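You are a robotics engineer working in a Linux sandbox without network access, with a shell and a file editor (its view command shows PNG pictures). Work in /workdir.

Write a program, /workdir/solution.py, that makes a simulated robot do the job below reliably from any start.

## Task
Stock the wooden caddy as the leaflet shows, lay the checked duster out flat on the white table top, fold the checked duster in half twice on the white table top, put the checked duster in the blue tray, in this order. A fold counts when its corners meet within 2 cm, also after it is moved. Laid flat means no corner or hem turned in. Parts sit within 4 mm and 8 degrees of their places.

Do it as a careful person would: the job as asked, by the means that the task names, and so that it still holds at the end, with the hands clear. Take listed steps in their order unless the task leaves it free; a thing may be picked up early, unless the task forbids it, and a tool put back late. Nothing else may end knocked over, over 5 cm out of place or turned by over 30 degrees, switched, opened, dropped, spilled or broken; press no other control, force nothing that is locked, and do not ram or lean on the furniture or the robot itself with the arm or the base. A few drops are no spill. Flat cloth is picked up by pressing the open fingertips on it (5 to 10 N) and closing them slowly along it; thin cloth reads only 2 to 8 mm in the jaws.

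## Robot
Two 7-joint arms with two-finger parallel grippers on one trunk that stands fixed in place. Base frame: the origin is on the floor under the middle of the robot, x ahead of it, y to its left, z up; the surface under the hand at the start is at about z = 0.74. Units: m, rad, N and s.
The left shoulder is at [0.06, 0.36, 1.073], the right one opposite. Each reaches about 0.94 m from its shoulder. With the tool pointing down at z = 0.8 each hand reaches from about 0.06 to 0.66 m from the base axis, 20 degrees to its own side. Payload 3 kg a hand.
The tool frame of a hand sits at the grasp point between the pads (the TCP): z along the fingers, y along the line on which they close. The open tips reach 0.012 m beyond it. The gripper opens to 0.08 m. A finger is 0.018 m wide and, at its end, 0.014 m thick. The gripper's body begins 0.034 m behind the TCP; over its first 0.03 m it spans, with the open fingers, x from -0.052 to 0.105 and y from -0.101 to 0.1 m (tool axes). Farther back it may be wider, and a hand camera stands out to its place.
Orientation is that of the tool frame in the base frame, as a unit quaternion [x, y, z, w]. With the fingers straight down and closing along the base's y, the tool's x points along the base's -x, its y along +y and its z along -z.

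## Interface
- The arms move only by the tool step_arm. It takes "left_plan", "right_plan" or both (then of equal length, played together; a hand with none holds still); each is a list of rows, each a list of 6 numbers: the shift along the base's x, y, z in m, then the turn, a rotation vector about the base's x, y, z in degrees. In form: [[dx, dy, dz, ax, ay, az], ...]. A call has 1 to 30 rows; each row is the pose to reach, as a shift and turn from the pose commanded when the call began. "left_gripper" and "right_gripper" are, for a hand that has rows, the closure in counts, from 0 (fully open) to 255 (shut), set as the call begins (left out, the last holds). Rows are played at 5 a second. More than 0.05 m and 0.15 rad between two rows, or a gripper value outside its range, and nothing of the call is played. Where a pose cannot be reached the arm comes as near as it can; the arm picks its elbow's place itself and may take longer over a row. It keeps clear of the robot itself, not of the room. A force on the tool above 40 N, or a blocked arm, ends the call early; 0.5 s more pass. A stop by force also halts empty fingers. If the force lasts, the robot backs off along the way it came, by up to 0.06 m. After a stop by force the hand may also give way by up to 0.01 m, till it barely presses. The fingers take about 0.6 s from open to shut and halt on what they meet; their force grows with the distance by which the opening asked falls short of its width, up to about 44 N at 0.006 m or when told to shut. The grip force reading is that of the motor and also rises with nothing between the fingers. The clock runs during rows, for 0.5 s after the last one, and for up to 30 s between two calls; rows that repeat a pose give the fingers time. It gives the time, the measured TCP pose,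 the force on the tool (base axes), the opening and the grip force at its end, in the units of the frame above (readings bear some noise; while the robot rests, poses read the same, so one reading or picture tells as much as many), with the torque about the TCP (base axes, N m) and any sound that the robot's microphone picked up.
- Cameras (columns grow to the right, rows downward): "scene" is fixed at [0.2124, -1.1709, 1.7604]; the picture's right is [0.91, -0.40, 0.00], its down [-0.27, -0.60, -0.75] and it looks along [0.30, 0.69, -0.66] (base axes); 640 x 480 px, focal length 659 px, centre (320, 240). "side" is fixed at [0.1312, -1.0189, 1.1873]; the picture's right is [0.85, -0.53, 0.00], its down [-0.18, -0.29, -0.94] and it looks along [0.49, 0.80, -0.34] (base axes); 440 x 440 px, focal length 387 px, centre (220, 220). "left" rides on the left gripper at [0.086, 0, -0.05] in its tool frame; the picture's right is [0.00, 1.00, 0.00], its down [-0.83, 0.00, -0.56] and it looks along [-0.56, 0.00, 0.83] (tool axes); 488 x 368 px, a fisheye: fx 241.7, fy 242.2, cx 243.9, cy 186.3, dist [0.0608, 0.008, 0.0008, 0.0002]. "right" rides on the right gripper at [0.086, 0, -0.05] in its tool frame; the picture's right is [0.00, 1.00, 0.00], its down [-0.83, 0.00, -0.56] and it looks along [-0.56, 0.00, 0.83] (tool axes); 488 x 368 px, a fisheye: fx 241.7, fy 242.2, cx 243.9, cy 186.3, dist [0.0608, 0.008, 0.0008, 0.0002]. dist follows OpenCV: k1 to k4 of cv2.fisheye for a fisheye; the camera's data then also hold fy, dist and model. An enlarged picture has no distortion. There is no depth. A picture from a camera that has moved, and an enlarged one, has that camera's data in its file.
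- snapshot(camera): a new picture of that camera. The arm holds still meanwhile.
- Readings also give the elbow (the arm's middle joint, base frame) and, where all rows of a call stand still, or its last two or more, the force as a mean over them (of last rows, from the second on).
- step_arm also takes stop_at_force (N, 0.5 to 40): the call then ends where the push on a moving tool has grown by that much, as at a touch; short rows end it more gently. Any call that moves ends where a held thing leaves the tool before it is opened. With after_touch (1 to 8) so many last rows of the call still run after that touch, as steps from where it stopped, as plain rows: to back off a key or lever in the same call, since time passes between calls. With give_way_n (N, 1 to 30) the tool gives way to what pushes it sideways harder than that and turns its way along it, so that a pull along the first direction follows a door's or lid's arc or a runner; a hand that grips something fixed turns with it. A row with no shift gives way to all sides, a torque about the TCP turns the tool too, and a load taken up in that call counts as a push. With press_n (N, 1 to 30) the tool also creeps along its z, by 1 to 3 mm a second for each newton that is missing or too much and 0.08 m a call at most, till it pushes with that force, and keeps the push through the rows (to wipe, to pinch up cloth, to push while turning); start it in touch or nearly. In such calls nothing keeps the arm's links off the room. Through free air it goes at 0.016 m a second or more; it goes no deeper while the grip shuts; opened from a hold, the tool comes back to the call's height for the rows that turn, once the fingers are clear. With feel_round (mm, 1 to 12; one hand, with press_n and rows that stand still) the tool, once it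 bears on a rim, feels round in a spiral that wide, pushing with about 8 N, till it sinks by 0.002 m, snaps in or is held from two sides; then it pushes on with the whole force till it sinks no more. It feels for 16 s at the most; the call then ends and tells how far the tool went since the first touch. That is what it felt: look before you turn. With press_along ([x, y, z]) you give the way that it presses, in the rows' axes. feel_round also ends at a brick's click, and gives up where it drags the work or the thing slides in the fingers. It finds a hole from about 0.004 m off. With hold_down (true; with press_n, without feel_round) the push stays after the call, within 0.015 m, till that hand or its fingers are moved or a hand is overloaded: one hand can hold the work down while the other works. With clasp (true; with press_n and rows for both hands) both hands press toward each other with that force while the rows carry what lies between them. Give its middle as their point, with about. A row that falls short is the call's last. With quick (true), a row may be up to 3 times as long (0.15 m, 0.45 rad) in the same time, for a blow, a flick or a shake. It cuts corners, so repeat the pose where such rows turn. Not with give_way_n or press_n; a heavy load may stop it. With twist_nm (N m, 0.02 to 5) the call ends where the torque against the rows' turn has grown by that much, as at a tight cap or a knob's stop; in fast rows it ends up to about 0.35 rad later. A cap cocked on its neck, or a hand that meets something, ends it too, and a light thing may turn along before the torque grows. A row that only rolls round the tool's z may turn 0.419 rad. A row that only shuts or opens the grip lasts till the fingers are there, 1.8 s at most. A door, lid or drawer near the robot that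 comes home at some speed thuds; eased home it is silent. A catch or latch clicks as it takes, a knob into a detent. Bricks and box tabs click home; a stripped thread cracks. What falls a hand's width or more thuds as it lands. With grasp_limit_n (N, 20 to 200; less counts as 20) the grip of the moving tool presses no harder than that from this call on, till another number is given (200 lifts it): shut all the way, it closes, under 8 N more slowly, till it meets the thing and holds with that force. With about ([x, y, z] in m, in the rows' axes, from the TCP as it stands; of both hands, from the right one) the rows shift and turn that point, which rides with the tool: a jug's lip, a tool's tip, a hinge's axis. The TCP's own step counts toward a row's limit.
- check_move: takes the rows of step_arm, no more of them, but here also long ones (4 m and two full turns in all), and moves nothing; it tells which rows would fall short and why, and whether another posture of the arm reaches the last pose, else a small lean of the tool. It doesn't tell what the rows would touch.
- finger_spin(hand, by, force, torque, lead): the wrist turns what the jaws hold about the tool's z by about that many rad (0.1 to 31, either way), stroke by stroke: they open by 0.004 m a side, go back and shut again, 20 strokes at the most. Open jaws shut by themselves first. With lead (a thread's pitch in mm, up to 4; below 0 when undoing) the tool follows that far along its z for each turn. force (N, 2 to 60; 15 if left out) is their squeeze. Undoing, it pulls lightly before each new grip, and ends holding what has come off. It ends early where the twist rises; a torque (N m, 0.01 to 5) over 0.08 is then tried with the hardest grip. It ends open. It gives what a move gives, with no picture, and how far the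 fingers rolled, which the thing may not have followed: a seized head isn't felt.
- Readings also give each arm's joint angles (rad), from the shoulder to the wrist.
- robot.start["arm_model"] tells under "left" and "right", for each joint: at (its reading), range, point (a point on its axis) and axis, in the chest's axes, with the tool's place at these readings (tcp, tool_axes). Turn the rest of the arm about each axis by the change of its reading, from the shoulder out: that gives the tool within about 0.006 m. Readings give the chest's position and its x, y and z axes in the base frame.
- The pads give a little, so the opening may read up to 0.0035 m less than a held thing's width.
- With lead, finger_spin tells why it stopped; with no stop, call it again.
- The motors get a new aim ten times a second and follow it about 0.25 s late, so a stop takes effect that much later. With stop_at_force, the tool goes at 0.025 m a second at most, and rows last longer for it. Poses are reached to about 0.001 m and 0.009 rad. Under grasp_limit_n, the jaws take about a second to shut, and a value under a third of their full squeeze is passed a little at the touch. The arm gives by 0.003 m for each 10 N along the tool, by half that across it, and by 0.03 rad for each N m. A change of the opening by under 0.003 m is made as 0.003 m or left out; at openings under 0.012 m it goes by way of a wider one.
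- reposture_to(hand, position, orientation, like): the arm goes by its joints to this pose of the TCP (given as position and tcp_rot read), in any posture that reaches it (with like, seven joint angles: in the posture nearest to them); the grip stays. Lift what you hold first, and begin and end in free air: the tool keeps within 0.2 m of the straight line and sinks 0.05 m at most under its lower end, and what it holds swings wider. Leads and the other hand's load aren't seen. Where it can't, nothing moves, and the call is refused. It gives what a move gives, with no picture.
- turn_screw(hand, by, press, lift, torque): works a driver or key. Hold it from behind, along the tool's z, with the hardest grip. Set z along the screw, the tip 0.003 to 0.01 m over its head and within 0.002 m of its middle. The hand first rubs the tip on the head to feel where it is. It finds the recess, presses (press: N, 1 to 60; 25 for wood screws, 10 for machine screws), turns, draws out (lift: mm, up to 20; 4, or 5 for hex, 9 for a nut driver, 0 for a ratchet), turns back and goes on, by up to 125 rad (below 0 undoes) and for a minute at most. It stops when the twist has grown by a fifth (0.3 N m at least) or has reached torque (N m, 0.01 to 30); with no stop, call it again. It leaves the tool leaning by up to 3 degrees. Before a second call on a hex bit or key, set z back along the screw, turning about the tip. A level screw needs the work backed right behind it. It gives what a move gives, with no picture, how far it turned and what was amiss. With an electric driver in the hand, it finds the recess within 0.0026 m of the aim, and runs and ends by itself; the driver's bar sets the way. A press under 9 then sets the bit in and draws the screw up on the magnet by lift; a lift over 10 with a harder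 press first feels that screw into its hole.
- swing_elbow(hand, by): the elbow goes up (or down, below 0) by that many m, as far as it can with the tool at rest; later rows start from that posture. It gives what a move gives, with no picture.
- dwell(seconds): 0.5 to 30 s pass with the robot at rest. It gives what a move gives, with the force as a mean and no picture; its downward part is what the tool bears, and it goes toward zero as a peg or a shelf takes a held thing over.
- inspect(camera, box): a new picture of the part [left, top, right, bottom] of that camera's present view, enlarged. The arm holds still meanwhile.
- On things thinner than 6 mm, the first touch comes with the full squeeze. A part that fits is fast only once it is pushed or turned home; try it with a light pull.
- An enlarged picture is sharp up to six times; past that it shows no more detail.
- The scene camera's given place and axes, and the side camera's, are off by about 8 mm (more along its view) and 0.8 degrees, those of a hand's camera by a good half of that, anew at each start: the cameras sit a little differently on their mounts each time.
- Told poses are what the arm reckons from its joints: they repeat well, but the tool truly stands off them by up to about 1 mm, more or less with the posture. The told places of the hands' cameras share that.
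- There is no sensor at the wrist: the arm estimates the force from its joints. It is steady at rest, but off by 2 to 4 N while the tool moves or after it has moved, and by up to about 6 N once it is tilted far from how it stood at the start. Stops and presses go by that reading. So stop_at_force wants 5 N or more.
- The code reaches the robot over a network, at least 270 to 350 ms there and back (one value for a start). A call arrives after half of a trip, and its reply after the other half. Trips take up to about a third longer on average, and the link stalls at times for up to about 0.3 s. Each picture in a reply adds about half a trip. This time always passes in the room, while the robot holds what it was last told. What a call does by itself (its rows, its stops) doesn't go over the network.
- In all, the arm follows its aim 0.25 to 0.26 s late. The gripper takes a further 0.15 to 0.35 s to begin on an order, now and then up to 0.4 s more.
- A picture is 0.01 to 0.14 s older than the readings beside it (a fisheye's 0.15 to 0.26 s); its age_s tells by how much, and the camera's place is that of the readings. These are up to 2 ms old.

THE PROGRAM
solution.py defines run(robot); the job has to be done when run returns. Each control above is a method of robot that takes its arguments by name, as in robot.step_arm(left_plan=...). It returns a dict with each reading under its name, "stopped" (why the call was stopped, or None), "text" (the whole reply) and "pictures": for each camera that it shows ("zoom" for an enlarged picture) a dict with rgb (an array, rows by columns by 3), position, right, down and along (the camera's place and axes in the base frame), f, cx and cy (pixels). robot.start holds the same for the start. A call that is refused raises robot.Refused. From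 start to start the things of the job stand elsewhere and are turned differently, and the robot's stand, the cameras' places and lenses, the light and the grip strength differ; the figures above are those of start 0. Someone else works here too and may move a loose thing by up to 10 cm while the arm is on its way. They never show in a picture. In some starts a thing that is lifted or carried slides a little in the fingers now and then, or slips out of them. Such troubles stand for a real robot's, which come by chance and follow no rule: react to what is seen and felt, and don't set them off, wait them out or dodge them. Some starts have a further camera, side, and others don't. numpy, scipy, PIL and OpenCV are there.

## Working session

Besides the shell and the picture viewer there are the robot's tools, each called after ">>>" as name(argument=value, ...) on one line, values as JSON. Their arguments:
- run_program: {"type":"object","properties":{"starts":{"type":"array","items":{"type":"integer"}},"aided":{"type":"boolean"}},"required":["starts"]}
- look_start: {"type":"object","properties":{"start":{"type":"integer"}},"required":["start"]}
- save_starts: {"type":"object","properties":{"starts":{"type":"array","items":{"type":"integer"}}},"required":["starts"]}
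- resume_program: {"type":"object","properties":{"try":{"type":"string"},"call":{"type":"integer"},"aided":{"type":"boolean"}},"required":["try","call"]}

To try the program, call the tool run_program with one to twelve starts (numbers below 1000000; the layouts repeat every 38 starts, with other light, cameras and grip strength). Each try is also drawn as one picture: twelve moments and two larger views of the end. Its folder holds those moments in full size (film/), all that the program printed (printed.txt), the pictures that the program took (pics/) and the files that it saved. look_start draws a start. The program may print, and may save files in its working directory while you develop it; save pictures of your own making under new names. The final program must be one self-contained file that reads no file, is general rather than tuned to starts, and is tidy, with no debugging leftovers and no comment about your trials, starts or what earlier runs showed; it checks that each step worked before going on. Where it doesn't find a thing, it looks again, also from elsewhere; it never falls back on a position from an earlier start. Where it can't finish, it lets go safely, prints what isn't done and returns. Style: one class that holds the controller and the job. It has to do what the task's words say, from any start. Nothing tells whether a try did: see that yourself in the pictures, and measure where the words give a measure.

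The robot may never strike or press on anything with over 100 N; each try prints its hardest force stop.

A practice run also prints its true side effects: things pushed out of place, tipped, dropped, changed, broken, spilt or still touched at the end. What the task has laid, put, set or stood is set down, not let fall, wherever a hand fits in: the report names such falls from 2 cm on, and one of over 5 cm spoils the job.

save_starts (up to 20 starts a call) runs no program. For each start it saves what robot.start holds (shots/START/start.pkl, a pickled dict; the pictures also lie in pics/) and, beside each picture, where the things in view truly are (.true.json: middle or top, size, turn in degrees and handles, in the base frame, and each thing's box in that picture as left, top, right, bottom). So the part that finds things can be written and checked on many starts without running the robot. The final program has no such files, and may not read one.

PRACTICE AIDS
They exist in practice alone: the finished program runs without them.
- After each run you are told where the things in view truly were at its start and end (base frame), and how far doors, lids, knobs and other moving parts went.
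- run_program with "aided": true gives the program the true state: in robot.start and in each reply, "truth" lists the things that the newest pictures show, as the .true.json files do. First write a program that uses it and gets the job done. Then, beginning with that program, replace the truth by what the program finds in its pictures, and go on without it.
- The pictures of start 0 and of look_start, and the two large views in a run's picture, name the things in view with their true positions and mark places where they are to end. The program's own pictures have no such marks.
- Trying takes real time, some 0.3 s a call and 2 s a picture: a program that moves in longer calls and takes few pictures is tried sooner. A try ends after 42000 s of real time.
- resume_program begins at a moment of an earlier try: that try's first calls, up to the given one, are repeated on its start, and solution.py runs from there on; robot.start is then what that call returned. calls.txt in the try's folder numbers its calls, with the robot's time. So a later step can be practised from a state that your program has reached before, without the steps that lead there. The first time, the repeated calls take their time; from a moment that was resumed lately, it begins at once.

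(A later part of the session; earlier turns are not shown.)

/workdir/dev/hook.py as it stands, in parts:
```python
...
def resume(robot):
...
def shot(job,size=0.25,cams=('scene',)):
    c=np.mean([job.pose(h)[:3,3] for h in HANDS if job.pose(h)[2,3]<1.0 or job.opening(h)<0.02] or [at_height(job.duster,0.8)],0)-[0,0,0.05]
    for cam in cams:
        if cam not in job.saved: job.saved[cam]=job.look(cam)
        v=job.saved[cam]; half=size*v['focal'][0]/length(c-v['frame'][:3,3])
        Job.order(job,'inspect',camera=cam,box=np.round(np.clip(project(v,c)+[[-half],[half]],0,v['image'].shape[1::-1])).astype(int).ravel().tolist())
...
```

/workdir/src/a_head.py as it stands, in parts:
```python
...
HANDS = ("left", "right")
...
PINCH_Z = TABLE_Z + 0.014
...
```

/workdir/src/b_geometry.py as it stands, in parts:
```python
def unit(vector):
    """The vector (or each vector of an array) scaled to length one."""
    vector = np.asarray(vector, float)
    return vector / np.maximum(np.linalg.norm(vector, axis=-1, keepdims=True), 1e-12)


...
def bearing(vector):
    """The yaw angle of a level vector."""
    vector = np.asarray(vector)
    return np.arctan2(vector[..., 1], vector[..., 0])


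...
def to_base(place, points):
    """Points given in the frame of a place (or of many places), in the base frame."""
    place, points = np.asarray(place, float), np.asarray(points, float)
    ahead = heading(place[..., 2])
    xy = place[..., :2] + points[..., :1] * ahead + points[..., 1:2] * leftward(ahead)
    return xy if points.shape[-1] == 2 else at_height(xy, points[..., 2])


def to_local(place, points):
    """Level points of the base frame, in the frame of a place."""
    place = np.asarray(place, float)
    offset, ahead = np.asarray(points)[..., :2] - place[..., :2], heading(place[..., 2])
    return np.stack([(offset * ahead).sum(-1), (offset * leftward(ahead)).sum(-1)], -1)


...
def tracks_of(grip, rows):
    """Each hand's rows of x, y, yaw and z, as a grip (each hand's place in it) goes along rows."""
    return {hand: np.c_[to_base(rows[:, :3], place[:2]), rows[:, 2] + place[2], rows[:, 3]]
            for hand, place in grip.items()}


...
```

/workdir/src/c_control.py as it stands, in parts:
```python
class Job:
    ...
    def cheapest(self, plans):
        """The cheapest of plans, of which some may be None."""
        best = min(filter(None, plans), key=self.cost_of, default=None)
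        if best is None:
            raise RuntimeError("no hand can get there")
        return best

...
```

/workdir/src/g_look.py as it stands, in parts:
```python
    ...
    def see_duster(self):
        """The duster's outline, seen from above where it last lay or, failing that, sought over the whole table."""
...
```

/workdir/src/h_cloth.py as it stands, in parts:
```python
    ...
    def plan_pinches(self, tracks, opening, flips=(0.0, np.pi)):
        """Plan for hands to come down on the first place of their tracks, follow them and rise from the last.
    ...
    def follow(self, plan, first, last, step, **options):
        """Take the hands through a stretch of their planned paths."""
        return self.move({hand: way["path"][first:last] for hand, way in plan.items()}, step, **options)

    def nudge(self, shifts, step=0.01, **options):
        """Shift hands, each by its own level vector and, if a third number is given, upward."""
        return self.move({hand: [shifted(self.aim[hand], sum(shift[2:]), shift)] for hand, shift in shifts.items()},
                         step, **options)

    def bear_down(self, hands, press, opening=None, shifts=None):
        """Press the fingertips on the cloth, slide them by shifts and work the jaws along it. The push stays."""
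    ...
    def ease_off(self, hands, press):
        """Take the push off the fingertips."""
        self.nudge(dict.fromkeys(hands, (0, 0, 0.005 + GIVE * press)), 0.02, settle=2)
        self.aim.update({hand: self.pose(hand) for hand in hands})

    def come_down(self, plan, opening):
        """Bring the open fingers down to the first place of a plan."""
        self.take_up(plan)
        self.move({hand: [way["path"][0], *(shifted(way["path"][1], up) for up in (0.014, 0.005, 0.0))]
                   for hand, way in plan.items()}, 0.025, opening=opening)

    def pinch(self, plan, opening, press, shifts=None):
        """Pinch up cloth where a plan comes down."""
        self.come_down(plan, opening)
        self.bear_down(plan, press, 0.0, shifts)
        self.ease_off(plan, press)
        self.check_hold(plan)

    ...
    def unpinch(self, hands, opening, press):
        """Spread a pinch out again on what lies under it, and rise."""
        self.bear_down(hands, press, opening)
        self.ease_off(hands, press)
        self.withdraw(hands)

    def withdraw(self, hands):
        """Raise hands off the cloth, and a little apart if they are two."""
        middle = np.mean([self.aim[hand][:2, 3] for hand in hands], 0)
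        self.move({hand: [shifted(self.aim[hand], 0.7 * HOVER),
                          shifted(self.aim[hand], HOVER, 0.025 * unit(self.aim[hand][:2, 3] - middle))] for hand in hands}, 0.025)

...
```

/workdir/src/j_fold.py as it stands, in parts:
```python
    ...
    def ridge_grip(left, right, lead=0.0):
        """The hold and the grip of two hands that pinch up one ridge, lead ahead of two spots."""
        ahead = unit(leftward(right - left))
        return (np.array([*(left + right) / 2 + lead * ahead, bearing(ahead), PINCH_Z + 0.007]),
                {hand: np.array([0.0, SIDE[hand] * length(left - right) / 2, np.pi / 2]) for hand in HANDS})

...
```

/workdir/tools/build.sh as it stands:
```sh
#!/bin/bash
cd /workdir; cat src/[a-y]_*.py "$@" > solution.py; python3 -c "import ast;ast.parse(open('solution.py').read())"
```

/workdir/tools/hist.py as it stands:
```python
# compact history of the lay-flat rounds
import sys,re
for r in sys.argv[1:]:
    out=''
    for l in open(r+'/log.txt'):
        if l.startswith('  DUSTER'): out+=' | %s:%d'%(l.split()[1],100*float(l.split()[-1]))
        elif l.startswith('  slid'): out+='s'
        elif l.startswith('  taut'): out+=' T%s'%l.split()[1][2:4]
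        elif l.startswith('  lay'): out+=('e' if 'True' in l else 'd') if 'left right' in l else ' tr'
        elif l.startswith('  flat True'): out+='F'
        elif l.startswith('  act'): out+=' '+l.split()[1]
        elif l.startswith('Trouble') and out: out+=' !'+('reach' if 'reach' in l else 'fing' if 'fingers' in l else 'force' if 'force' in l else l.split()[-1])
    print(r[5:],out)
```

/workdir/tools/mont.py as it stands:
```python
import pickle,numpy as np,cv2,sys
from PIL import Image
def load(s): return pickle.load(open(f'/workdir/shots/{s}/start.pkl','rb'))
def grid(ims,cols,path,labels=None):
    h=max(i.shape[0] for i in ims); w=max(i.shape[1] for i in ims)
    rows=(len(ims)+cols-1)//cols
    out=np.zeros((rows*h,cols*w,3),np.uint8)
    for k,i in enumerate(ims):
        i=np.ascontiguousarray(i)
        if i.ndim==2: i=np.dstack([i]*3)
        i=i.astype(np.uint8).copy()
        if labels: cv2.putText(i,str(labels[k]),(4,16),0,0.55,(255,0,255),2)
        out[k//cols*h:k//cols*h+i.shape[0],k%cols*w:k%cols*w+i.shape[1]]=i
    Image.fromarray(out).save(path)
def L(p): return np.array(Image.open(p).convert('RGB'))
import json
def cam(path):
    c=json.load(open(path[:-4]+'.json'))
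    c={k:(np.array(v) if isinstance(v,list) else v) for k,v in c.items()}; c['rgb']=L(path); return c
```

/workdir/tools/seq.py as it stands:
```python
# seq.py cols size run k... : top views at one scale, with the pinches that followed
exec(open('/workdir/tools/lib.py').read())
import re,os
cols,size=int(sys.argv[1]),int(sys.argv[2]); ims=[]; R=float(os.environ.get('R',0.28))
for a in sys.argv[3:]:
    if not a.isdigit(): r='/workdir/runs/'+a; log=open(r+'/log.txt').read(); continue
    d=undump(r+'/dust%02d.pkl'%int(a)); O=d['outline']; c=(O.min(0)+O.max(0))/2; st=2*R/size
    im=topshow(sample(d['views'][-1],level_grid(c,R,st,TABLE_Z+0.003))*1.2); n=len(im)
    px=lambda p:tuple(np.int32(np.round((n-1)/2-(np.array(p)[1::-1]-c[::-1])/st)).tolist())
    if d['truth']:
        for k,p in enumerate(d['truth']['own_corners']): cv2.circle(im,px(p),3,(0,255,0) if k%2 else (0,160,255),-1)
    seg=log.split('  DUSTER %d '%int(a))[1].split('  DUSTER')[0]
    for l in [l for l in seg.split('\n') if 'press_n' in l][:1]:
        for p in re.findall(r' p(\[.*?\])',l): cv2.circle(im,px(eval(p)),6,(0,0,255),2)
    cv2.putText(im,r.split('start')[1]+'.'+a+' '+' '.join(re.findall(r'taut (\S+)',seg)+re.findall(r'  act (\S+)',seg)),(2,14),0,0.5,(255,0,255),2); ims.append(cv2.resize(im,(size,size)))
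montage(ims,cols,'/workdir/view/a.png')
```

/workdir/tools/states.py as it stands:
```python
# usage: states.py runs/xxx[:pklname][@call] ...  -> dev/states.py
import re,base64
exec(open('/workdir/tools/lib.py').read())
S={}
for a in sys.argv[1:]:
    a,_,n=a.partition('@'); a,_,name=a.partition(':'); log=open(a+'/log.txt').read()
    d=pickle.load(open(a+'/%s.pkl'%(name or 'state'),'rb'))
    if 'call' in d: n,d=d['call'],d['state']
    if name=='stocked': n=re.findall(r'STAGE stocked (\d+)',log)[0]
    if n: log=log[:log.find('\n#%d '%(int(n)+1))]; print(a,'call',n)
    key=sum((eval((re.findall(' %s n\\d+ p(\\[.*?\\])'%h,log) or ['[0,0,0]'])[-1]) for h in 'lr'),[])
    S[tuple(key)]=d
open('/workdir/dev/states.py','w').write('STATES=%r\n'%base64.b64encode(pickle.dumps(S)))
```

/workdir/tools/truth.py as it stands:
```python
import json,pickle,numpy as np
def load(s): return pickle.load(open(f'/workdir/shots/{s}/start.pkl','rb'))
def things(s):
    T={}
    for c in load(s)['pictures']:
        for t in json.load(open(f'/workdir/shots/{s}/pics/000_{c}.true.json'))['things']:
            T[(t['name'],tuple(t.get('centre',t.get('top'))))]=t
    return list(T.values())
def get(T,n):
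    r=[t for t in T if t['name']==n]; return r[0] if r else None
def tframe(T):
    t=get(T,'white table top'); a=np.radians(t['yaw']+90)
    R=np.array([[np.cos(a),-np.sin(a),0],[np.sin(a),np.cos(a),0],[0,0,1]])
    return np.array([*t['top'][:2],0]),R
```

```bash
cd /workdir && python3 tools/hist.py runs/060_* ; grep -h FOLD runs/05[5-9]*/log.txt runs/060*/log.txt | cut -c1-170 | tail -32; cat tools/outl.py; cat tools/brief.sh; python3 - <<'E'
import pickle
d=pickle.load(open('/workdir/runs/060_start14/dust08.pkl','rb')); print(d['truth'], d['call'], d['views'][0]['image'].shape)
E
```

```text
060_start1  | 1:17 tr | 2:30 tr | 3:41 T32d | 4:56 T38d | 5:57 T31e | 6:75 T27d | 7:85ss | 8:94ss | 9:97ss | 10:97 !fing | 11:90 T27e | 12:91ss | 13:97ss | 14:93ss | 15:94s | 16:96s | 17:97 T27d | 18:87ss | 19:95ss | 20:97ss | 21:97s | 22:95 T27e | 23:92ss | 24:97s | 25:97s | 26:97Fe | 27:50e | 28:27 | 29:27 tr | 30:40 T30e | 31:54 T27d | 32:56 T38d | 33:65 T29d | 34:92ss | 35:96s | 36:94ss | 37:92s | 38:92s | 39:96 T29e | 40:91ss | 41:97ss | 42:98ss | 43:98 T29d | 44:94ss | 45:97ss | 46:97ss | 47:98F !reach | 48:91 T29e | 49:91ss | 50:89s | 51:96ss | 52:97s | 53:97 T29d | 54:94ss | 55:97ss | 56:97Fs | 57:97 T27e | 58:91ss !flat
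060_start13  | 1:15 tr | 2:42 T37e | 3:42 T27d | 4:40 T40e | 5:36 T29d | 6:52 T21d | 7:85s | 8:90ss | 9:90ss | 10:90Fs | 11:90 T29e | 12:83ss | 13:89s | 14:89s | 15:90Fs | 16:90 T24d | 17:85s | 18:90ss | 19:90ss | 20:90s | 21:91s | 22:91 T26e | 23:85ss | 24:89s | 25:92s | 26:92s | 27:92 T24d | 28:85 !reach | 29:86ss | 30:79s !flat | 31:91 !reach | 32:88s | 33:92ss | 34:92 !reach | 35:87s | 36:91 T27e | 37:88ss | 38:88 !reach | 39:87s | 40:86s | 41:90 T27e | 42:94s | 43:97s | 44:98Fe | 45:51e | 46:25 | 47:25 | 48:25 | 49:25
060_start14  | 1:20 tr | 2:38 T38d | 3:40 !fing | 4:42 T31e | 5:86ss | 6:95Fs | 7:96s | 8:97Fe | 9:51e !it !way
060_start2  | 1:21 tr | 2:28 T41e | 3:38 T28d | 4:75 T20e !force | 5:61 !fing | 6:62 T31e | 7:44 T30d | 8:62 T29d | 9:69 T25e | 10:79 T30d | 11:69 T39e | 12:50 T26d | 13:60 T36e | 14:51 T20e !force | 15:69 T37e | 16:52 T28d | 17:66 T23e | 18:80 T26d | 19:71 T24e | 20:63 T34e | 21:39 T26d | 22:68ss | 23:81s | 24:93ss | 25:89s | 26:95 T26e | 27:83s !reach | 28:82ss | 29:87ss | 30:88s !flat | 31:87s !reach | 32:82s | 33:87s | 34:87 T26e | 35:83s !reach | 36:81s | 37:86s | 38:87s | 39:86 T24d | 40:79 T23e | 41:83 T29d | 42:87s | 43:95s | 44:95s | 45:96s | 46:96 T26e | 47:83s | 48:85ss | 49:88ss | 50:87s | 51:90 T24d | 52:81s !reach | 53:77 T24d | 54:79ss | 55:86ss | 56:86ss | 57:87s | 58:89 T26e | 59:84s !reach | 60:85s !flat
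060_start4 
060_start5 
060_start7  | 1:19 tr | 2:32 T24e | 3:53 T29d | 4:86ss | 5:96s | 6:96Fs | 7:97Fs | 8:97Fe | 9:50e | 10:28 | 11:28 tr | 12:23 tr | 13:31 tr | 14:32 tr | 15:27 tr | 16:30 tr | 17:27 tr | 18:32 tr | 19:27 tr | 20:21 tr | 21:23 tr | 22:40 T40d | 23:55 !fing | 24:52 T38e | 25:41 T30d | 26:52 T38e | 27:55 T27d | 28:53 T29d | 29:33 T30e | 30:56 T32e | 31:39 T34d | 32:37 T32d | 33:38 T27e | 34:44 T36d | 35:48 T28e | 36:37 T33d | 37:48 T31e | 38:77 T28d | 39:91ss | 40:96ss !flat
060_start8  | 1:18 tr | 2:33 tr | 3:28 T37e | 4:38 T30d | 5:61 T41e | 6:53 T19e | 7:72s | 8:59 T39e | 9:49 T30e | 10:47 T27e | 11:42 T23e | 12:45 tr !fing | 13:45 tr | 14:57 T25d | 15:64 T30e | 16:74 T23e | 17:59 T22e !force | 18:55 T27d | 19:79s | 20:80ss | 21:81ss | 22:80s | 23:81s | 24:82 !fing | 25:76 T30d | 26:69 T36e | 27:44 T26d | 28:67 !fing | 29:63 T24d | 30:51 tr !flat | 31:37 T36e | 32:36 T24d | 33:56 T21e !force | 34:60 T23e | 35:67 T26d | 36:87ss | 37:96 !reach | 38:90 !reach | 39:88s | 40:91 T26e | 41:86ss | 42:90 !reach | 43:91 !reach | 44:91s | 45:92 T26d | 46:86s | 47:93s | 48:95 !reach | 49:91s | 50:92 T26e | 51:80s | 52:95 !reach | 53:90ss | 54:95 !reach | 55:92s | 56:95 T26d | 57:88s | 58:94s | 59:96 !reach | 60:92 T27e !flat
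  FOLD s70 p10 | s 4,-2 -10,-24 | p 0,-6 -8,-25 w3,3 | h 2,-5 -10,-20 | l 0,-1 -16,-23 | e -2,-1 -21,-23 max 314
  FOLD s70 p16 | s 20,10 -6,-3 | p 20,12 -5,-4 w5,3 | h 15,14 -7,2 | l 13,3 -6,4 | e 4,2 -11,4 max 24
  FOLD s50 p10 | s 2,-2 -5,12 | p 9,17 -18,25 w3,3 | h 4,1 0,12 | l 9,8 -1,11 | e 10,8 -2,11 max 324
  FOLD s80 p16 | s 5,0 -14,-11 | p -6,-4 -16,-10 w3,4 | h -4,-6 -18,-3 | l 3,-4 -14,-5 | e -2,-4 -16,-4 max 19
  FOLD s70 p10 | s -3,-19 0,-13 | p 0,-17 0,-14 w3,3 | h -2,-12 -1,-11 | l -2,-8 -1,-11 | e -3,-8 -2,-11 max 322
  FOLD s70 p10 | s 8,5 2,15 | p 8,7 2,10 w4,4 | h 14,19 -3,23 | l 14,18 -1,17 | e 13,18 -1,17 max 328
  FOLD s70 p16 | s -1,-5 32,-22 | p 7,-7 42,-24 w5,4 | h 18,-11 56,-32 | l 24,-14 56,-30 | e 23,-14 52,-30 max 65
exec(open('/workdir/tools/lib.py').read())
import os
T=[];N=[];size=int(sys.argv[2])
for f in sys.argv[3:]:
    D=undump(f); O=D['outline']; O=Job.sharpen(D['views'][-1],O) if 'SH' in os.environ else O; c=(O.min(0)+O.max(0))/2; half=np.ptp(O,axis=0).max()/2+0.03; st=2*half/size
    R=level_grid(c,half,st,TABLE_Z+0.002); im=u8(sample(D['views'][-1],R)).copy()
    px=lambda p:np.int32(np.round((np.array(p)[...,:2]-R[0,0,:2])/st))
    cv2.polylines(im,[px(O)],True,(0,0,255),1)
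    op=D['truth']['lies_open'] if D['truth'] else 1; H=DUSTER_HALF if op>0.9 else DUSTER_HALF[::-1]/[1,2] if op>0.4 else DUSTER_HALF/2
    if 'SH' in os.environ:
        C=corners_of(O,H); E=middle_thread(D['views'][-1],C); cv2.polylines(im,[px(E)],False,(0,255,255),1); print(f,np.round(1000*(length(C-np.roll(C,-1,0))-np.tile(2*H,2))),np.round(1000*(E-(C+np.roll(C,-1,0))[::2]/2))[:,1])
    for q in D['truth']['own_corners'] if D['truth'] else (): cv2.circle(im,tuple(px(q).tolist()),2,(0,220,0),-1)
    T.append(topshow(im)); N.append(f.split('start')[1].replace('/dust','.')[:-4])
montage(T,int(sys.argv[1]),'/workdir/view/a.png',N)
cd /workdir; for r in ${1:-$(ls -d runs/* | tail -1)}; do echo $r; grep -v "^#[0-9]* [0-9./]* \(snap\|insp\|repo\)" $r/log.txt | grep "${2:-^[^#]\|stopped\|left the}" | grep -v "MOVED\|  held\|  left \[\|  sits\|  plan \|SLID\|stop_at_force" | sed 's/np.float64//g;s/np.int64//g' | cut -c1-${3:-180}; done
{'name': 'checked duster', 'centre': [0.568, -0.194, 0.742], 'corners': [[0.718, -0.406, 0.742], [0.727, 0.001, 0.741], [0.423, 0.022, 0.744], [0.408, -0.387, 0.745]], 'top_z': 0.749, 'own_corners': [[0.423, 0.022, 0.744], [0.727, 0.001, 0.741], [0.718, -0.406, 0.742], [0.408, -0.387, 0.745]], 'lies_open': 0.97} 322 (488, 488, 3)
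```

```bash
cd /workdir && python3 tools/seq.py 5 330 060_start1 7 9 12 13 18 20 23 25 34 38 40 42 44 47 49 52 060_start13 7 12 23 43
```

```text
(no output)
```

View /workdir/view/a.png

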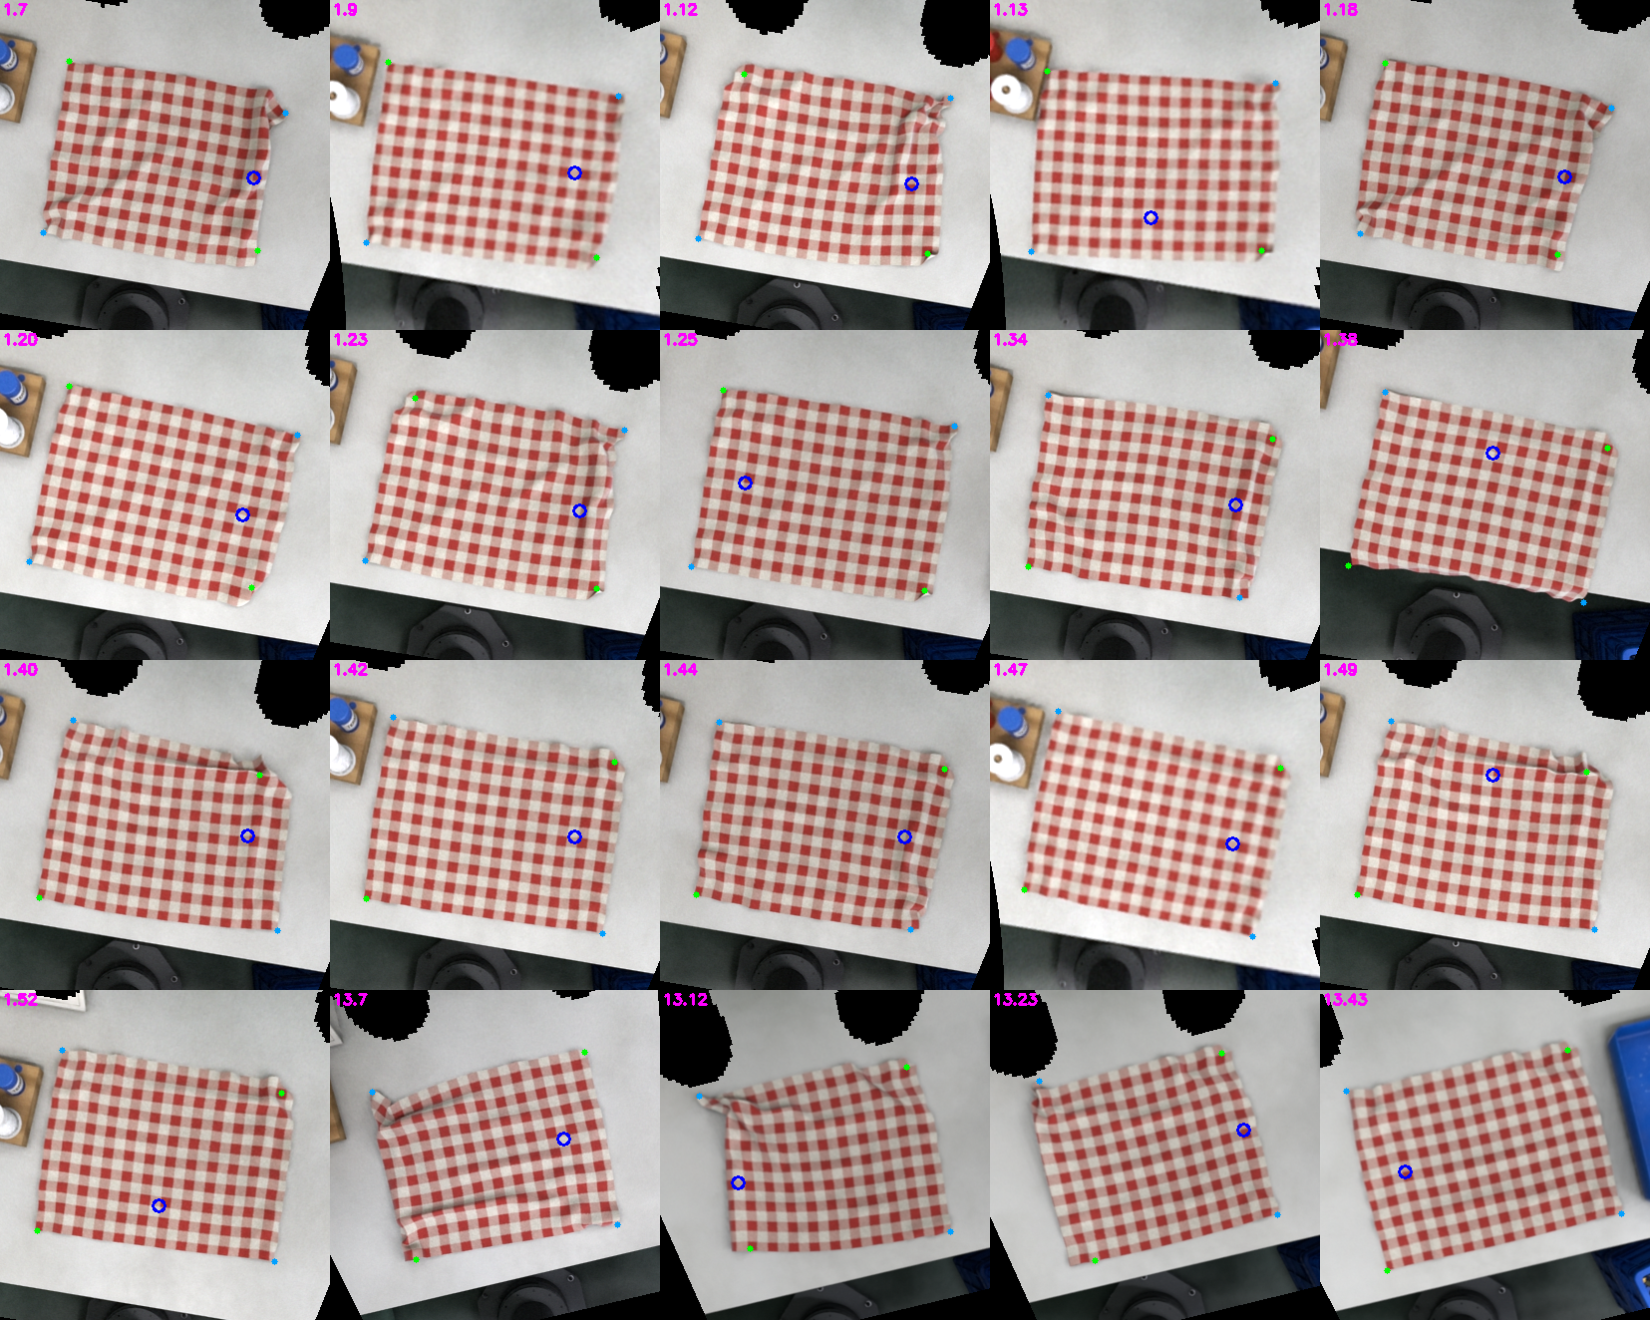

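```bash
cd /workdir && python3 tools/states.py runs/060_start1:dust09 runs/060_start13:dust08 runs/056_start9:dust08 runs/060_start14:dust08 && grep "DUSTER \(9\|13\|20\|25\) " runs/060_start1/log.txt; grep "DUSTER \(8\|9\) " runs/060_start13/log.txt; python3 - <<'E'
import pickle
for f in ['060_start1/dust09','060_start1/dust13','060_start1/dust20','060_start1/dust25','060_start1/dust42','060_start1/dust52','060_start13/dust08']:
    d=pickle.load(open('/workdir/runs/%s.pkl'%f,'rb')); print(f,d['truth']['own_corners'], d['call'])
E
grep -n "^#3[0-9][0-9] " runs/060_start1/log.txt | sed -n '1p;50p'; python3 tools/outl.py 3 550 runs/060_start1/dust09.pkl runs/060_start13/dust08.pkl runs/060_start1/dust20.pkl
```

```text
runs/060_start1 call 531
runs/060_start13 call 337
runs/056_start9 call 339
runs/060_start14 call 322
  DUSTER 9 [[0.458, 0.124], [0.764, 0.087], [0.707, -0.305], [0.432, -0.268]] adj [308. 397. 278. 393.] 0.759 0.97
  DUSTER 13 [[0.433, 0.136], [0.74, 0.109], [0.72, -0.279], [0.436, -0.256]] adj [308. 389. 285. 392.] 0.757 0.97
  DUSTER 20 [[0.478, 0.129], [0.776, 0.061], [0.693, -0.327], [0.433, -0.25]] adj [306. 397. 271. 382.] 0.757 0.97
  DUSTER 25 [[0.446, 0.039], [0.745, -0.014], [0.685, -0.408], [0.405, -0.357]] adj [304. 399. 285. 398.] 0.755 0.97
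  DUSTER 8 [[0.707, 0.194], [0.429, 0.115], [0.487, -0.258], [0.786, -0.2]] adj [289. 377. 305. 402.] 0.761 0.9
  DUSTER 9 [[0.726, 0.105], [0.447, 0.028], [0.503, -0.346], [0.801, -0.29]] adj [289. 378. 303. 402.] 0.759 0.9
060_start1/dust09 [[0.458, 0.124, 0.753], [0.764, 0.087, 0.741], [0.707, -0.305, 0.759], [0.432, -0.268, 0.752]] 531
060_start1/dust13 [[0.433, 0.136, 0.749], [0.74, 0.109, 0.741], [0.72, -0.279, 0.754], [0.436, -0.256, 0.757]] 610
060_start1/dust20 [[0.478, 0.129, 0.751], [0.776, 0.061, 0.741], [0.693, -0.327, 0.754], [0.433, -0.25, 0.741]] 723
060_start1/dust25 [[0.446, 0.039, 0.748], [0.745, -0.014, 0.741], [0.685, -0.408, 0.753], [0.405, -0.357, 0.754]] 807
060_start1/dust42 [[0.771, 0.073, 0.741], [0.463, 0.12, 0.749], [0.403, -0.283, 0.741], [0.694, -0.303, 0.741]] 1102
060_start1/dust52 [[0.821, 0.069, 0.741], [0.514, 0.111, 0.75], [0.461, -0.292, 0.741], [0.748, -0.305, 0.741]] 1280
060_start13/dust08 [[0.707, 0.194, 0.741], [0.429, 0.115, 0.741], [0.487, -0.258, 0.741], [0.786, -0.2, 0.741]] 337
362:#300 568.8/483 snap right  
416:#349 667.1/598 step  l n4 p[0.5552, 0.0478, 0.8801] f[-0.8, -0.7, 0.2] w0.0646  
```

View /workdir/view/a.png

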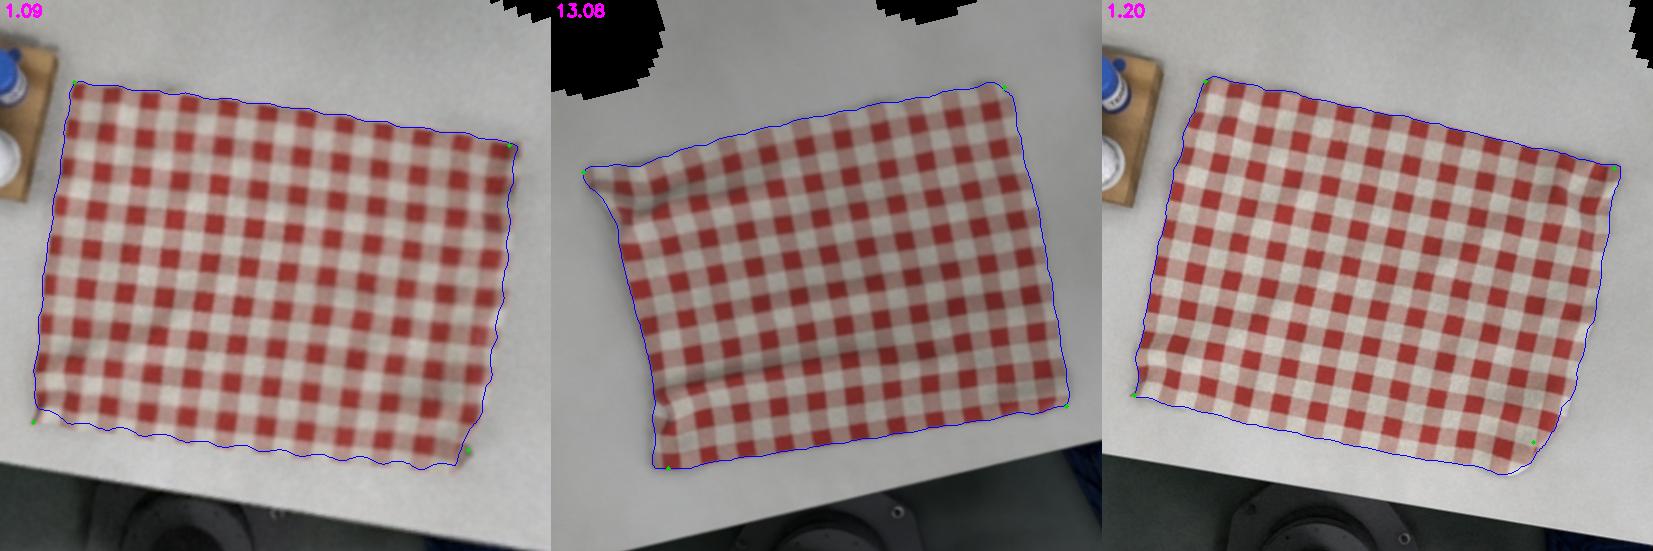

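```bash
cd /workdir && cat >> dev/hook.py <<'E'
def tplan(job,spots,yaw,opening,flips=(0.0,np.pi),hands=HANDS):
    track=np.array([[*p,yaw,PINCH_Z+0.008] for p in spots])
    return job.cheapest(job.plan_pinches({h:track},opening,flips) for h in hands)
def rub(job,spot,shift,yaw,opening,press):
    plan=tplan(job,[spot,spot+shift],yaw,opening)
    job.come_down(plan,opening); job.bear_down(plan,press,shifts=dict.fromkeys(plan,shift)); job.ease_off(plan,press); job.withdraw(plan)
def TC(job): return np.array(job.truth['checked duster']['own_corners'])
E
cat > dev/c22.py <<'E'
def run(robot):
    job=resume(robot)
    try:
        job.see_duster(); D=TC(job)[:,:2]; inw=unit(D[2]-D[1])
        # a: press on the tucked hem, slide inward
        rub(job,D[1]+0.4*(D[0]-D[1])-0.002*inw,0.06*inw,bearing(inw),0.08,5)
        job.see_duster(); print(TC(job)); D=TC(job)[:,:2]
        # b: pinch near the hem, lift, put back
        spot=D[1]+0.45*(D[0]-D[1])+0.06*inw
        plan=tplan(job,[spot,spot-0.12*inw],bearing(inw),0.046)
        job.pinch(plan,0.046,7); shot(job,0.2)
        job.nudge(dict.fromkeys(plan,(*(-0.08*inw),0.12)),0.02); shot(job,0.2)
        job.nudge(dict.fromkeys(plan,(*(-0.04*inw),-0.115)),0.02); shot(job,0.2)
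        job.unpinch(plan,0.046,7)
        job.see_duster(); print(TC(job))
    except Exception: traceback.print_exc(file=sys.stdout)
E
tools/build.sh dev/hook.py dev/states.py dev/c22.py
```

```text
(no output)
```

>>> resume_program(try="060_start13", call=337, aided=true)

```text
start 13: the program ran to its end; ended at 783 s after 30 calls; force stops 0; side effects: none; picture: runs/061_start13/film.png
truly, at the start (base frame, m): wooden caddy middle [0.644, 0.473, 0.78], turned -74.0 degrees; white sleeving spool middle [0.292, 0.634, 0.762], turned -161.0 degrees; red sleeving spool middle [0.39, 0.636, 0.762], turned 111.0 degrees; yellow sleeving spool middle [0.422, 0.396, 0.762], turned 154.0 degrees; green sleeving spool middle [0.52, 0.305, 0.762], turned 84.0 degrees; blue terminal pot middle [0.595, 0.221, 0.764], turned 136.0 degrees; red terminal pot middle [0.451, 0.275, 0.764], turned -29.0 degrees; yellow terminal pot middle [0.608, 0.688, 0.764], turned -33.0 degrees; amber tape roll middle [0.329, 0.561, 0.749], turned -108.0 degrees; amber tape roll middle [0.473, 0.497, 0.749], turned -100.0 degrees; amber tape roll middle [0.484, 0.652, 0.749], turned -109.0 degrees; checked duster middle [0.613, 0.029, 0.768], its own corners [[0.49, 0.073, 0.747], [0.59, 0.033, 0.741], [0.707, 0.033, 0.741], [0.603, 0.005, 0.802]], 15% lying open; white table top top [0.726, 0.092, 0.74], turned -77.0 degrees; tray top [0.788, -0.288, 0.744], turned -76.0 degrees
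truly, at the end (base frame, m): wooden caddy middle [0.646, 0.478, 0.78], turned -75.0 degrees; white sleeving spool middle [0.655, 0.576, 0.78], turned 159.0 degrees; red sleeving spool middle [0.672, 0.516, 0.78], turned 1.0 degrees; yellow sleeving spool middle [0.688, 0.456, 0.78], turned 43.0 degrees; green sleeving spool middle [0.704, 0.396, 0.78], turned 83.0 degrees; blue terminal pot middle [0.594, 0.559, 0.77], turned 76.0 degrees; red terminal pot middle [0.609, 0.505, 0.77], turned 91.0 degrees; yellow terminal pot middle [0.623, 0.451, 0.77], turned -133.0 degrees; amber tape roll middle [0.639, 0.385, 0.786], turned -138.0 degrees; amber tape roll middle [0.64, 0.384, 0.767], turned -121.0 degrees; amber tape roll middle [0.638, 0.386, 0.805], turned -150.0 degrees; checked duster middle [0.552, 0.082, 0.748], its own corners [[0.541, 0.273, 0.741], [0.478, 0.192, 0.742], [0.448, -0.109, 0.741], [0.737, -0.049, 0.741]], 59% lying open; white table top top [0.726, 0.092, 0.74], turned -77.0 degrees; tray top [0.705, -0.467, 0.744], turned -76.0 degrees
```

```bash
cd /workdir; cat runs/061_start13/log.txt | cut -c1-200; ls runs/061_start13/pics; cat tools/pz.py; python3 - <<'E'
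exec(open('/workdir/tools/lib.py').read())
F=sorted(glob.glob('runs/061_start13/pics/*zoom*.png'))
montage([cv2.resize(L(f),(480,480)) for f in F],3,'view/a.png')
E
```

```text
#1 732.7/1 repo  r n0 p[0.6046, -0.0338, 1.1267] f[0.2, -0.4, -1.4] w0.046 dq 0.04 
#2 732.7/2 snap right  
#3 732.7/3 insp right  
  DUSTER 1 [[0.707, 0.194], [0.429, 0.115], [0.487, -0.258], [0.786, -0.2]] adj [289. 377. 305. 402.] 0.761 0.9
#4 736.7/4 repo  r n0 p[0.5402, 0.1491, 0.8423] f[1.2, -0.5, -0.5] w0.046 dq 0.03 
#5 739.1/6 step  r n6 p[0.5398, 0.1489, 0.7623] f[1.1, -0.4, 0.0] w0.08  
#6 741.0/8 step  r n5 p[0.5394, 0.149, 0.7522] f[1.7, -1.1, 1.4] w0.08  press_n 
#7 743.2/12 step  r n7 p[0.5489, 0.0922, 0.7525] f[-2.1, 6.9, 6.1] w0.08  press_n 
#8 744.7/15 step  r n3 p[0.5494, 0.0889, 0.7562] f[0.4, 0.4, -2.4] w0.08  
#9 746.3/18 step  r n4 p[0.5492, 0.0893, 0.8357] f[1.7, 0.2, -0.8] w0.08  
#10 749.2/20 repo  r n0 p[0.6049, -0.0338, 1.1272] f[2.3, 1.0, -1.6] w0.08 dq 0.02 
#11 749.2/20 snap right  
#12 749.2/21 insp right  
  DUSTER 2 [[0.699, 0.189], [0.436, 0.086], [0.49, -0.261], [0.786, -0.2]] adj [282. 351. 302. 399.] 0.765 0.86
[[ 0.699  0.189  0.741]
 [ 0.436  0.086  0.741]
 [ 0.49  -0.261  0.741]
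 [ 0.786 -0.2    0.741]]
#13 753.2/23 repo  r n0 p[0.5637, 0.0731, 0.8424] f[0.9, 0.4, -0.9] w0.08 dq 0.02 
#14 755.9/25 step  r n6 p[0.5638, 0.073, 0.7621] f[0.4, 0.7, -0.5] w0.046  
#15 757.8/29 step  r n5 p[0.5643, 0.0738, 0.7543] f[1.0, 0.4, 7.5] w0.0462  press_n 
#16 763.6/43 step  r n1 p[0.5649, 0.0739, 0.7544] f[0.8, 1.6, 7.0] w0.0073  press_n 
#17 765.5/48 step  r n3 p[0.5632, 0.0733, 0.7585] f[0.6, 1.0, -2.1] w0.0023  
#18 765.5/49 snap scene  
  MOVED checked duster [0.601, -0.036, 0.745] [0.571, 0.066, 0.776] None None tilt None
#19 768.9/58 step  r n8 p[0.5508, 0.1517, 0.8783] f[1.1, -1.2, -2.0] w0.0023  
  MOVED checked duster [0.571, 0.066, 0.776] [0.562, 0.08, 0.748] None None tilt None
#20 771.6/67 step  r n7 p[0.5453, 0.1917, 0.7639] f[0.9, 0.9, 0.1] w0.0023  
#21 774.0/73 step  r n5 p[0.5457, 0.1918, 0.7572] f[1.2, -0.7, 6.3] w0.0023  press_n 
#22 776.0/78 step  r n1 p[0.5456, 0.1918, 0.7558] f[2.2, 0.4, 3.2] w0.0458  press_n 
#23 777.4/81 step  r n3 p[0.545, 0.1913, 0.7623] f[1.0, 0.8, -2.0] w0.046  
#24 779.1/84 step  r n4 p[0.5452, 0.1913, 0.8416] f[0.4, 0.5, -1.8] w0.046  
#25 781.7/85 repo  r n0 p[0.6068, -0.0374, 1.1271] f[0.9, -0.2, -1.6] w0.046 dq 0.04 
#26 781.7/86 snap right  
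#27 781.7/87 insp right  
  DUSTER 3 [[0.541, 0.273], [0.478, 0.192], [0.448, -0.109], [0.737, -0.049]] adj [103. 302. 295. 377.] 0.776 0.59
[[ 0.541  0.273  0.741]
 [ 0.478  0.192  0.742]
 [ 0.448 -0.109  0.741]
 [ 0.737 -0.049  0.741]]
389_zoom.json
389_zoom.png
391_right.json
391_right.png
392_zoom.json
392_zoom.png
400_right.json
400_right.png
401_zoom.json
401_zoom.png
407_scene.json
407_scene.png
408_zoom.json
408_zoom.png
410_zoom.json
410_zoom.png
412_zoom.json
412_zoom.png
418_right.json
418_right.png
419_zoom.json
419_zoom.png
# pz.py size cols n n n ... : zoom pictures by number of the last run (or env R)
exec(open('/workdir/tools/lib.py').read())
import os
r=os.environ.get('R') or sorted(glob.glob('/workdir/runs/*'))[-1]; s=int(sys.argv[1])
montage([cv2.resize(L(glob.glob(r+'/pics/%03d_*.png'%int(n))[0]),(s,s),interpolation=cv2.INTER_AREA) for n in sys.argv[3:]],int(sys.argv[2]),'/workdir/view/a.png')
```

View /workdir/view/a.png

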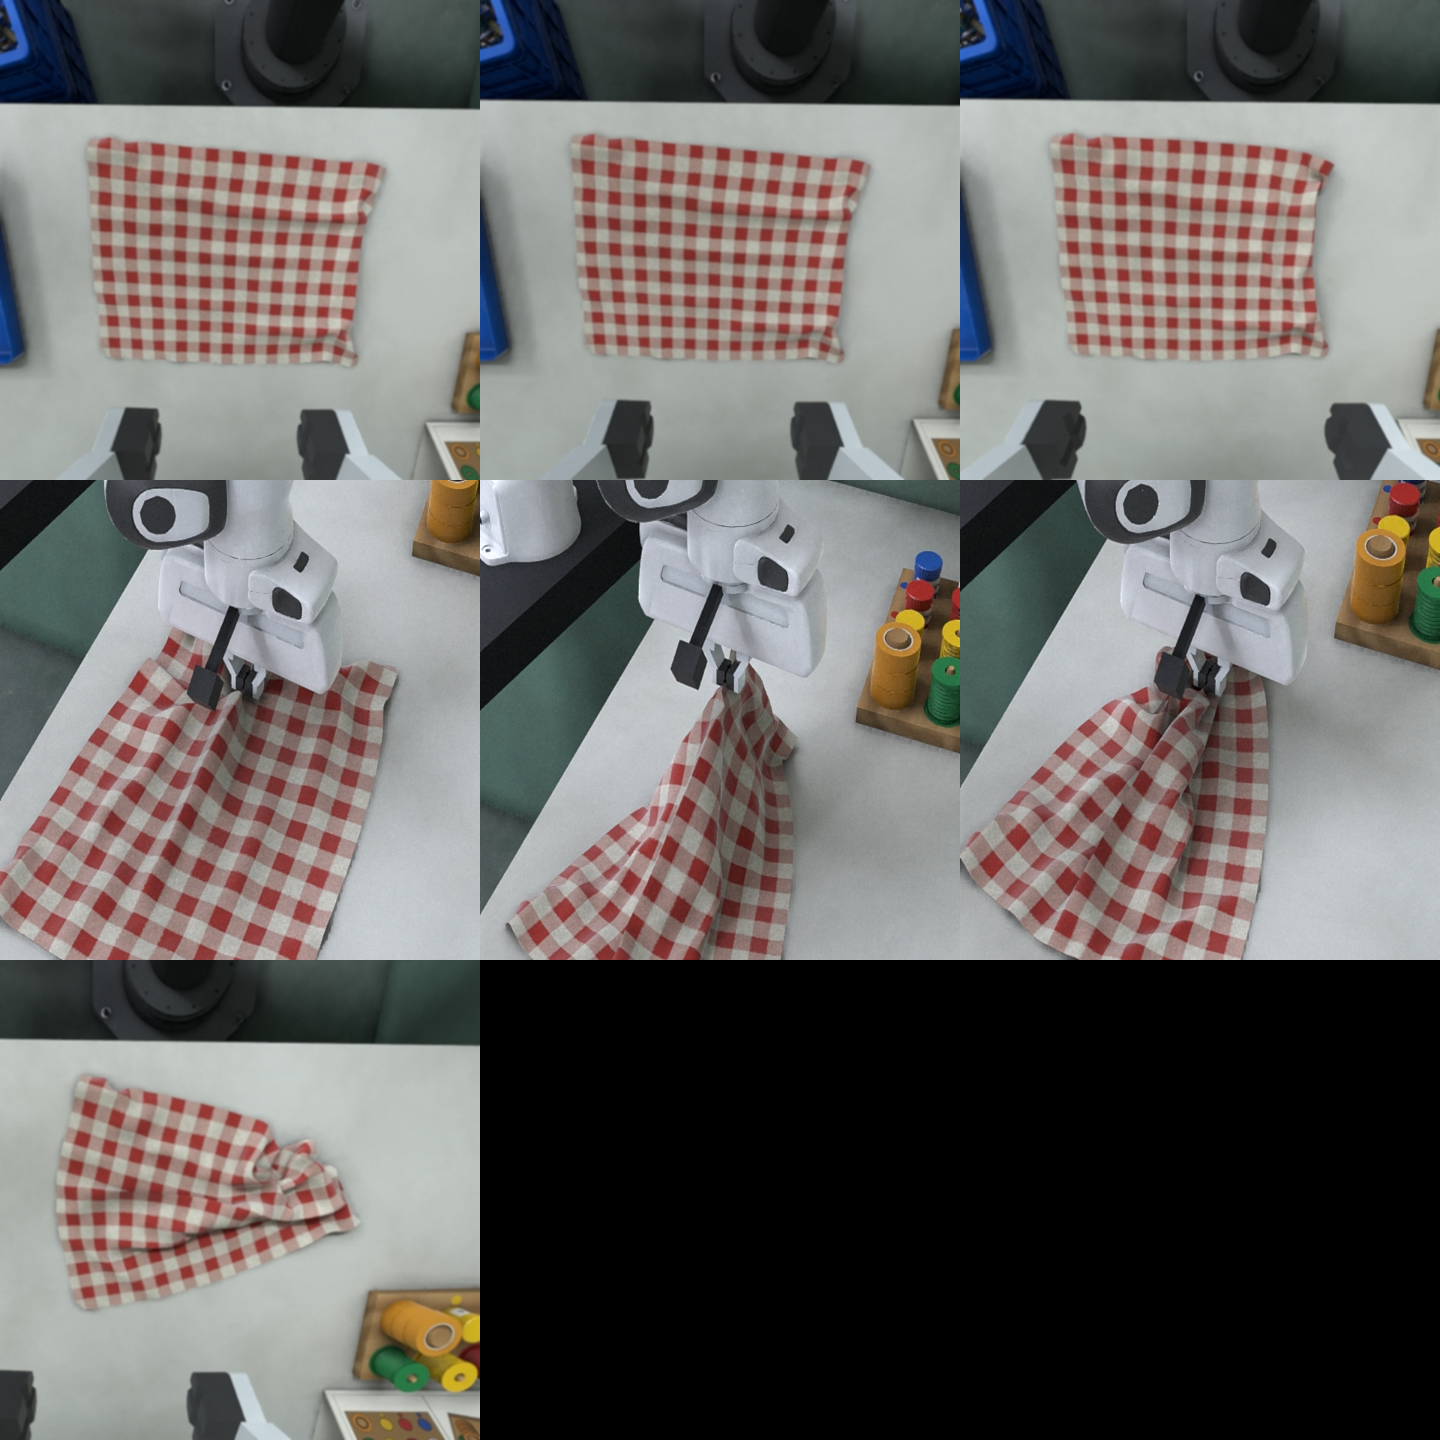

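```bash
cd /workdir && cat >> dev/hook.py <<'E'
def turn_out(job,outline,out,d,hang,span=0.046,inset=0.02,pics=False,apart=0.006):
    c=outline.mean(0); place=[*c,bearing(out)]; loc=to_local(place,outline)
    front=np.median(loc[(np.abs(loc[:,1])<0.1)&(loc[:,0]>0),0]); x=front-d
    band=loc[np.abs(loc[:,0]-x)<0.03,1]
    spots=to_base(place,[[x,band[band>0].min()-inset],[x,band[band<0].max()+inset]])
    plans=[]
    for way in (1,-1):
        hold,grip=job.ridge_grip(*spots[::way])
        rows=np.array([hold+[*(a*out),0,up] for a,up in ((0,0),(-0.005,0.03),(-0.01,hang),(-0.04,hang-0.03),(-0.02-0.7*hang,0.25*hang),(-0.01-hang,0.001),(0.02,0.001))])
        plans.append(job.plan_pinches(tracks_of(grip,rows),span))
    plan=job.cheapest(plans); S=(lambda:shot(job,0.22)) if pics else (lambda:0)
    job.pinch(plan,span,8); S()
    job.follow(plan,2,4,0.02,settle=3); S()
    job.follow(plan,4,7,0.012); S()
    job.bear_down(plan,7,span); S()
    mid=np.mean([job.aim[h][:2,3] for h in HANDS],0)
    job.bear_down(plan,7,shifts={h:(hang+0.03)*out+apart*unit(job.aim[h][:2,3]-mid) for h in HANDS})
    job.ease_off(plan,7); job.withdraw(plan)
E
cat > dev/c22.py <<'E'
def run(robot):
    job=resume(robot)
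    try:
        O=job.see_duster(); D=TC(job)[:,:2]; inw=unit(D[2]-D[1]+D[3]-D[0])
        turn_out(job,O,-inw,0.065,0.09,pics=True)
        job.see_duster(); print(TC(job))
    except Exception: traceback.print_exc(file=sys.stdout)
E
cat > tools/zs.py <<'E'
# zs.py size cols [skip]: all zoom pictures of the last run
exec(open('/workdir/tools/lib.py').read())
import os
r=os.environ.get('R') or sorted(glob.glob('/workdir/runs/*'))[-1]; s=int(sys.argv[1])
F=sorted(glob.glob(r+'/pics/*zoom*.png'),key=lambda f:int(f.split('/')[-1].split('_')[0]))[int(sys.argv[3]) if len(sys.argv)>3 else 0:]
montage([cv2.resize(L(f),(s,s),interpolation=cv2.INTER_AREA) for f in F],int(sys.argv[2]),'/workdir/view/a.png')
E
tools/build.sh dev/hook.py dev/states.py dev/c22.py
```

```text
(no output)
```

>>> resume_program(try="060_start13", call=337, aided=true)

```text
start 13: the program ran to its end; ended at 778 s after 26 calls; force stops 0; side effects: none; picture: runs/062_start13/film.png
truly, at the start (base frame, m): wooden caddy middle [0.644, 0.473, 0.78], turned -74.0 degrees; white sleeving spool middle [0.292, 0.634, 0.762], turned -161.0 degrees; red sleeving spool middle [0.39, 0.636, 0.762], turned 111.0 degrees; yellow sleeving spool middle [0.422, 0.396, 0.762], turned 154.0 degrees; green sleeving spool middle [0.52, 0.305, 0.762], turned 84.0 degrees; blue terminal pot middle [0.595, 0.221, 0.764], turned 136.0 degrees; red terminal pot middle [0.451, 0.275, 0.764], turned -29.0 degrees; yellow terminal pot middle [0.608, 0.688, 0.764], turned -33.0 degrees; amber tape roll middle [0.329, 0.561, 0.749], turned -108.0 degrees; amber tape roll middle [0.473, 0.497, 0.749], turned -100.0 degrees; amber tape roll middle [0.484, 0.652, 0.749], turned -109.0 degrees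; checked duster middle [0.613, 0.029, 0.768], its own corners [[0.49, 0.073, 0.747], [0.59, 0.033, 0.741], [0.707, 0.033, 0.741], [0.603, 0.005, 0.802]], 15% lying open; white table top top [0.726, 0.092, 0.74], turned -77.0 degrees; tray top [0.788, -0.288, 0.744], turned -76.0 degrees
truly, at the end (base frame, m): wooden caddy middle [0.646, 0.478, 0.78], turned -75.0 degrees; white sleeving spool middle [0.655, 0.576, 0.78], turned 159.0 degrees; red sleeving spool middle [0.672, 0.516, 0.78], turned 1.0 degrees; yellow sleeving spool middle [0.688, 0.456, 0.78], turned 43.0 degrees; green sleeving spool middle [0.704, 0.396, 0.78], turned 83.0 degrees; blue terminal pot middle [0.594, 0.559, 0.77], turned 76.0 degrees; red terminal pot middle [0.609, 0.505, 0.77], turned 91.0 degrees; yellow terminal pot middle [0.623, 0.451, 0.77], turned -133.0 degrees; amber tape roll middle [0.639, 0.385, 0.786], turned -138.0 degrees; amber tape roll middle [0.64, 0.384, 0.767], turned -121.0 degrees; amber tape roll middle [0.638, 0.386, 0.805], turned -150.0 degrees; checked duster middle [0.578, 0.09, 0.745], its own corners [[0.723, 0.198, 0.743], [0.422, 0.159, 0.741], [0.446, -0.075, 0.741], [0.742, -0.039, 0.741]], 57% lying open; white table top top [0.726, 0.092, 0.74], turned -77.0 degrees; tray top [0.705, -0.467, 0.744], turned -76.0 degrees
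```

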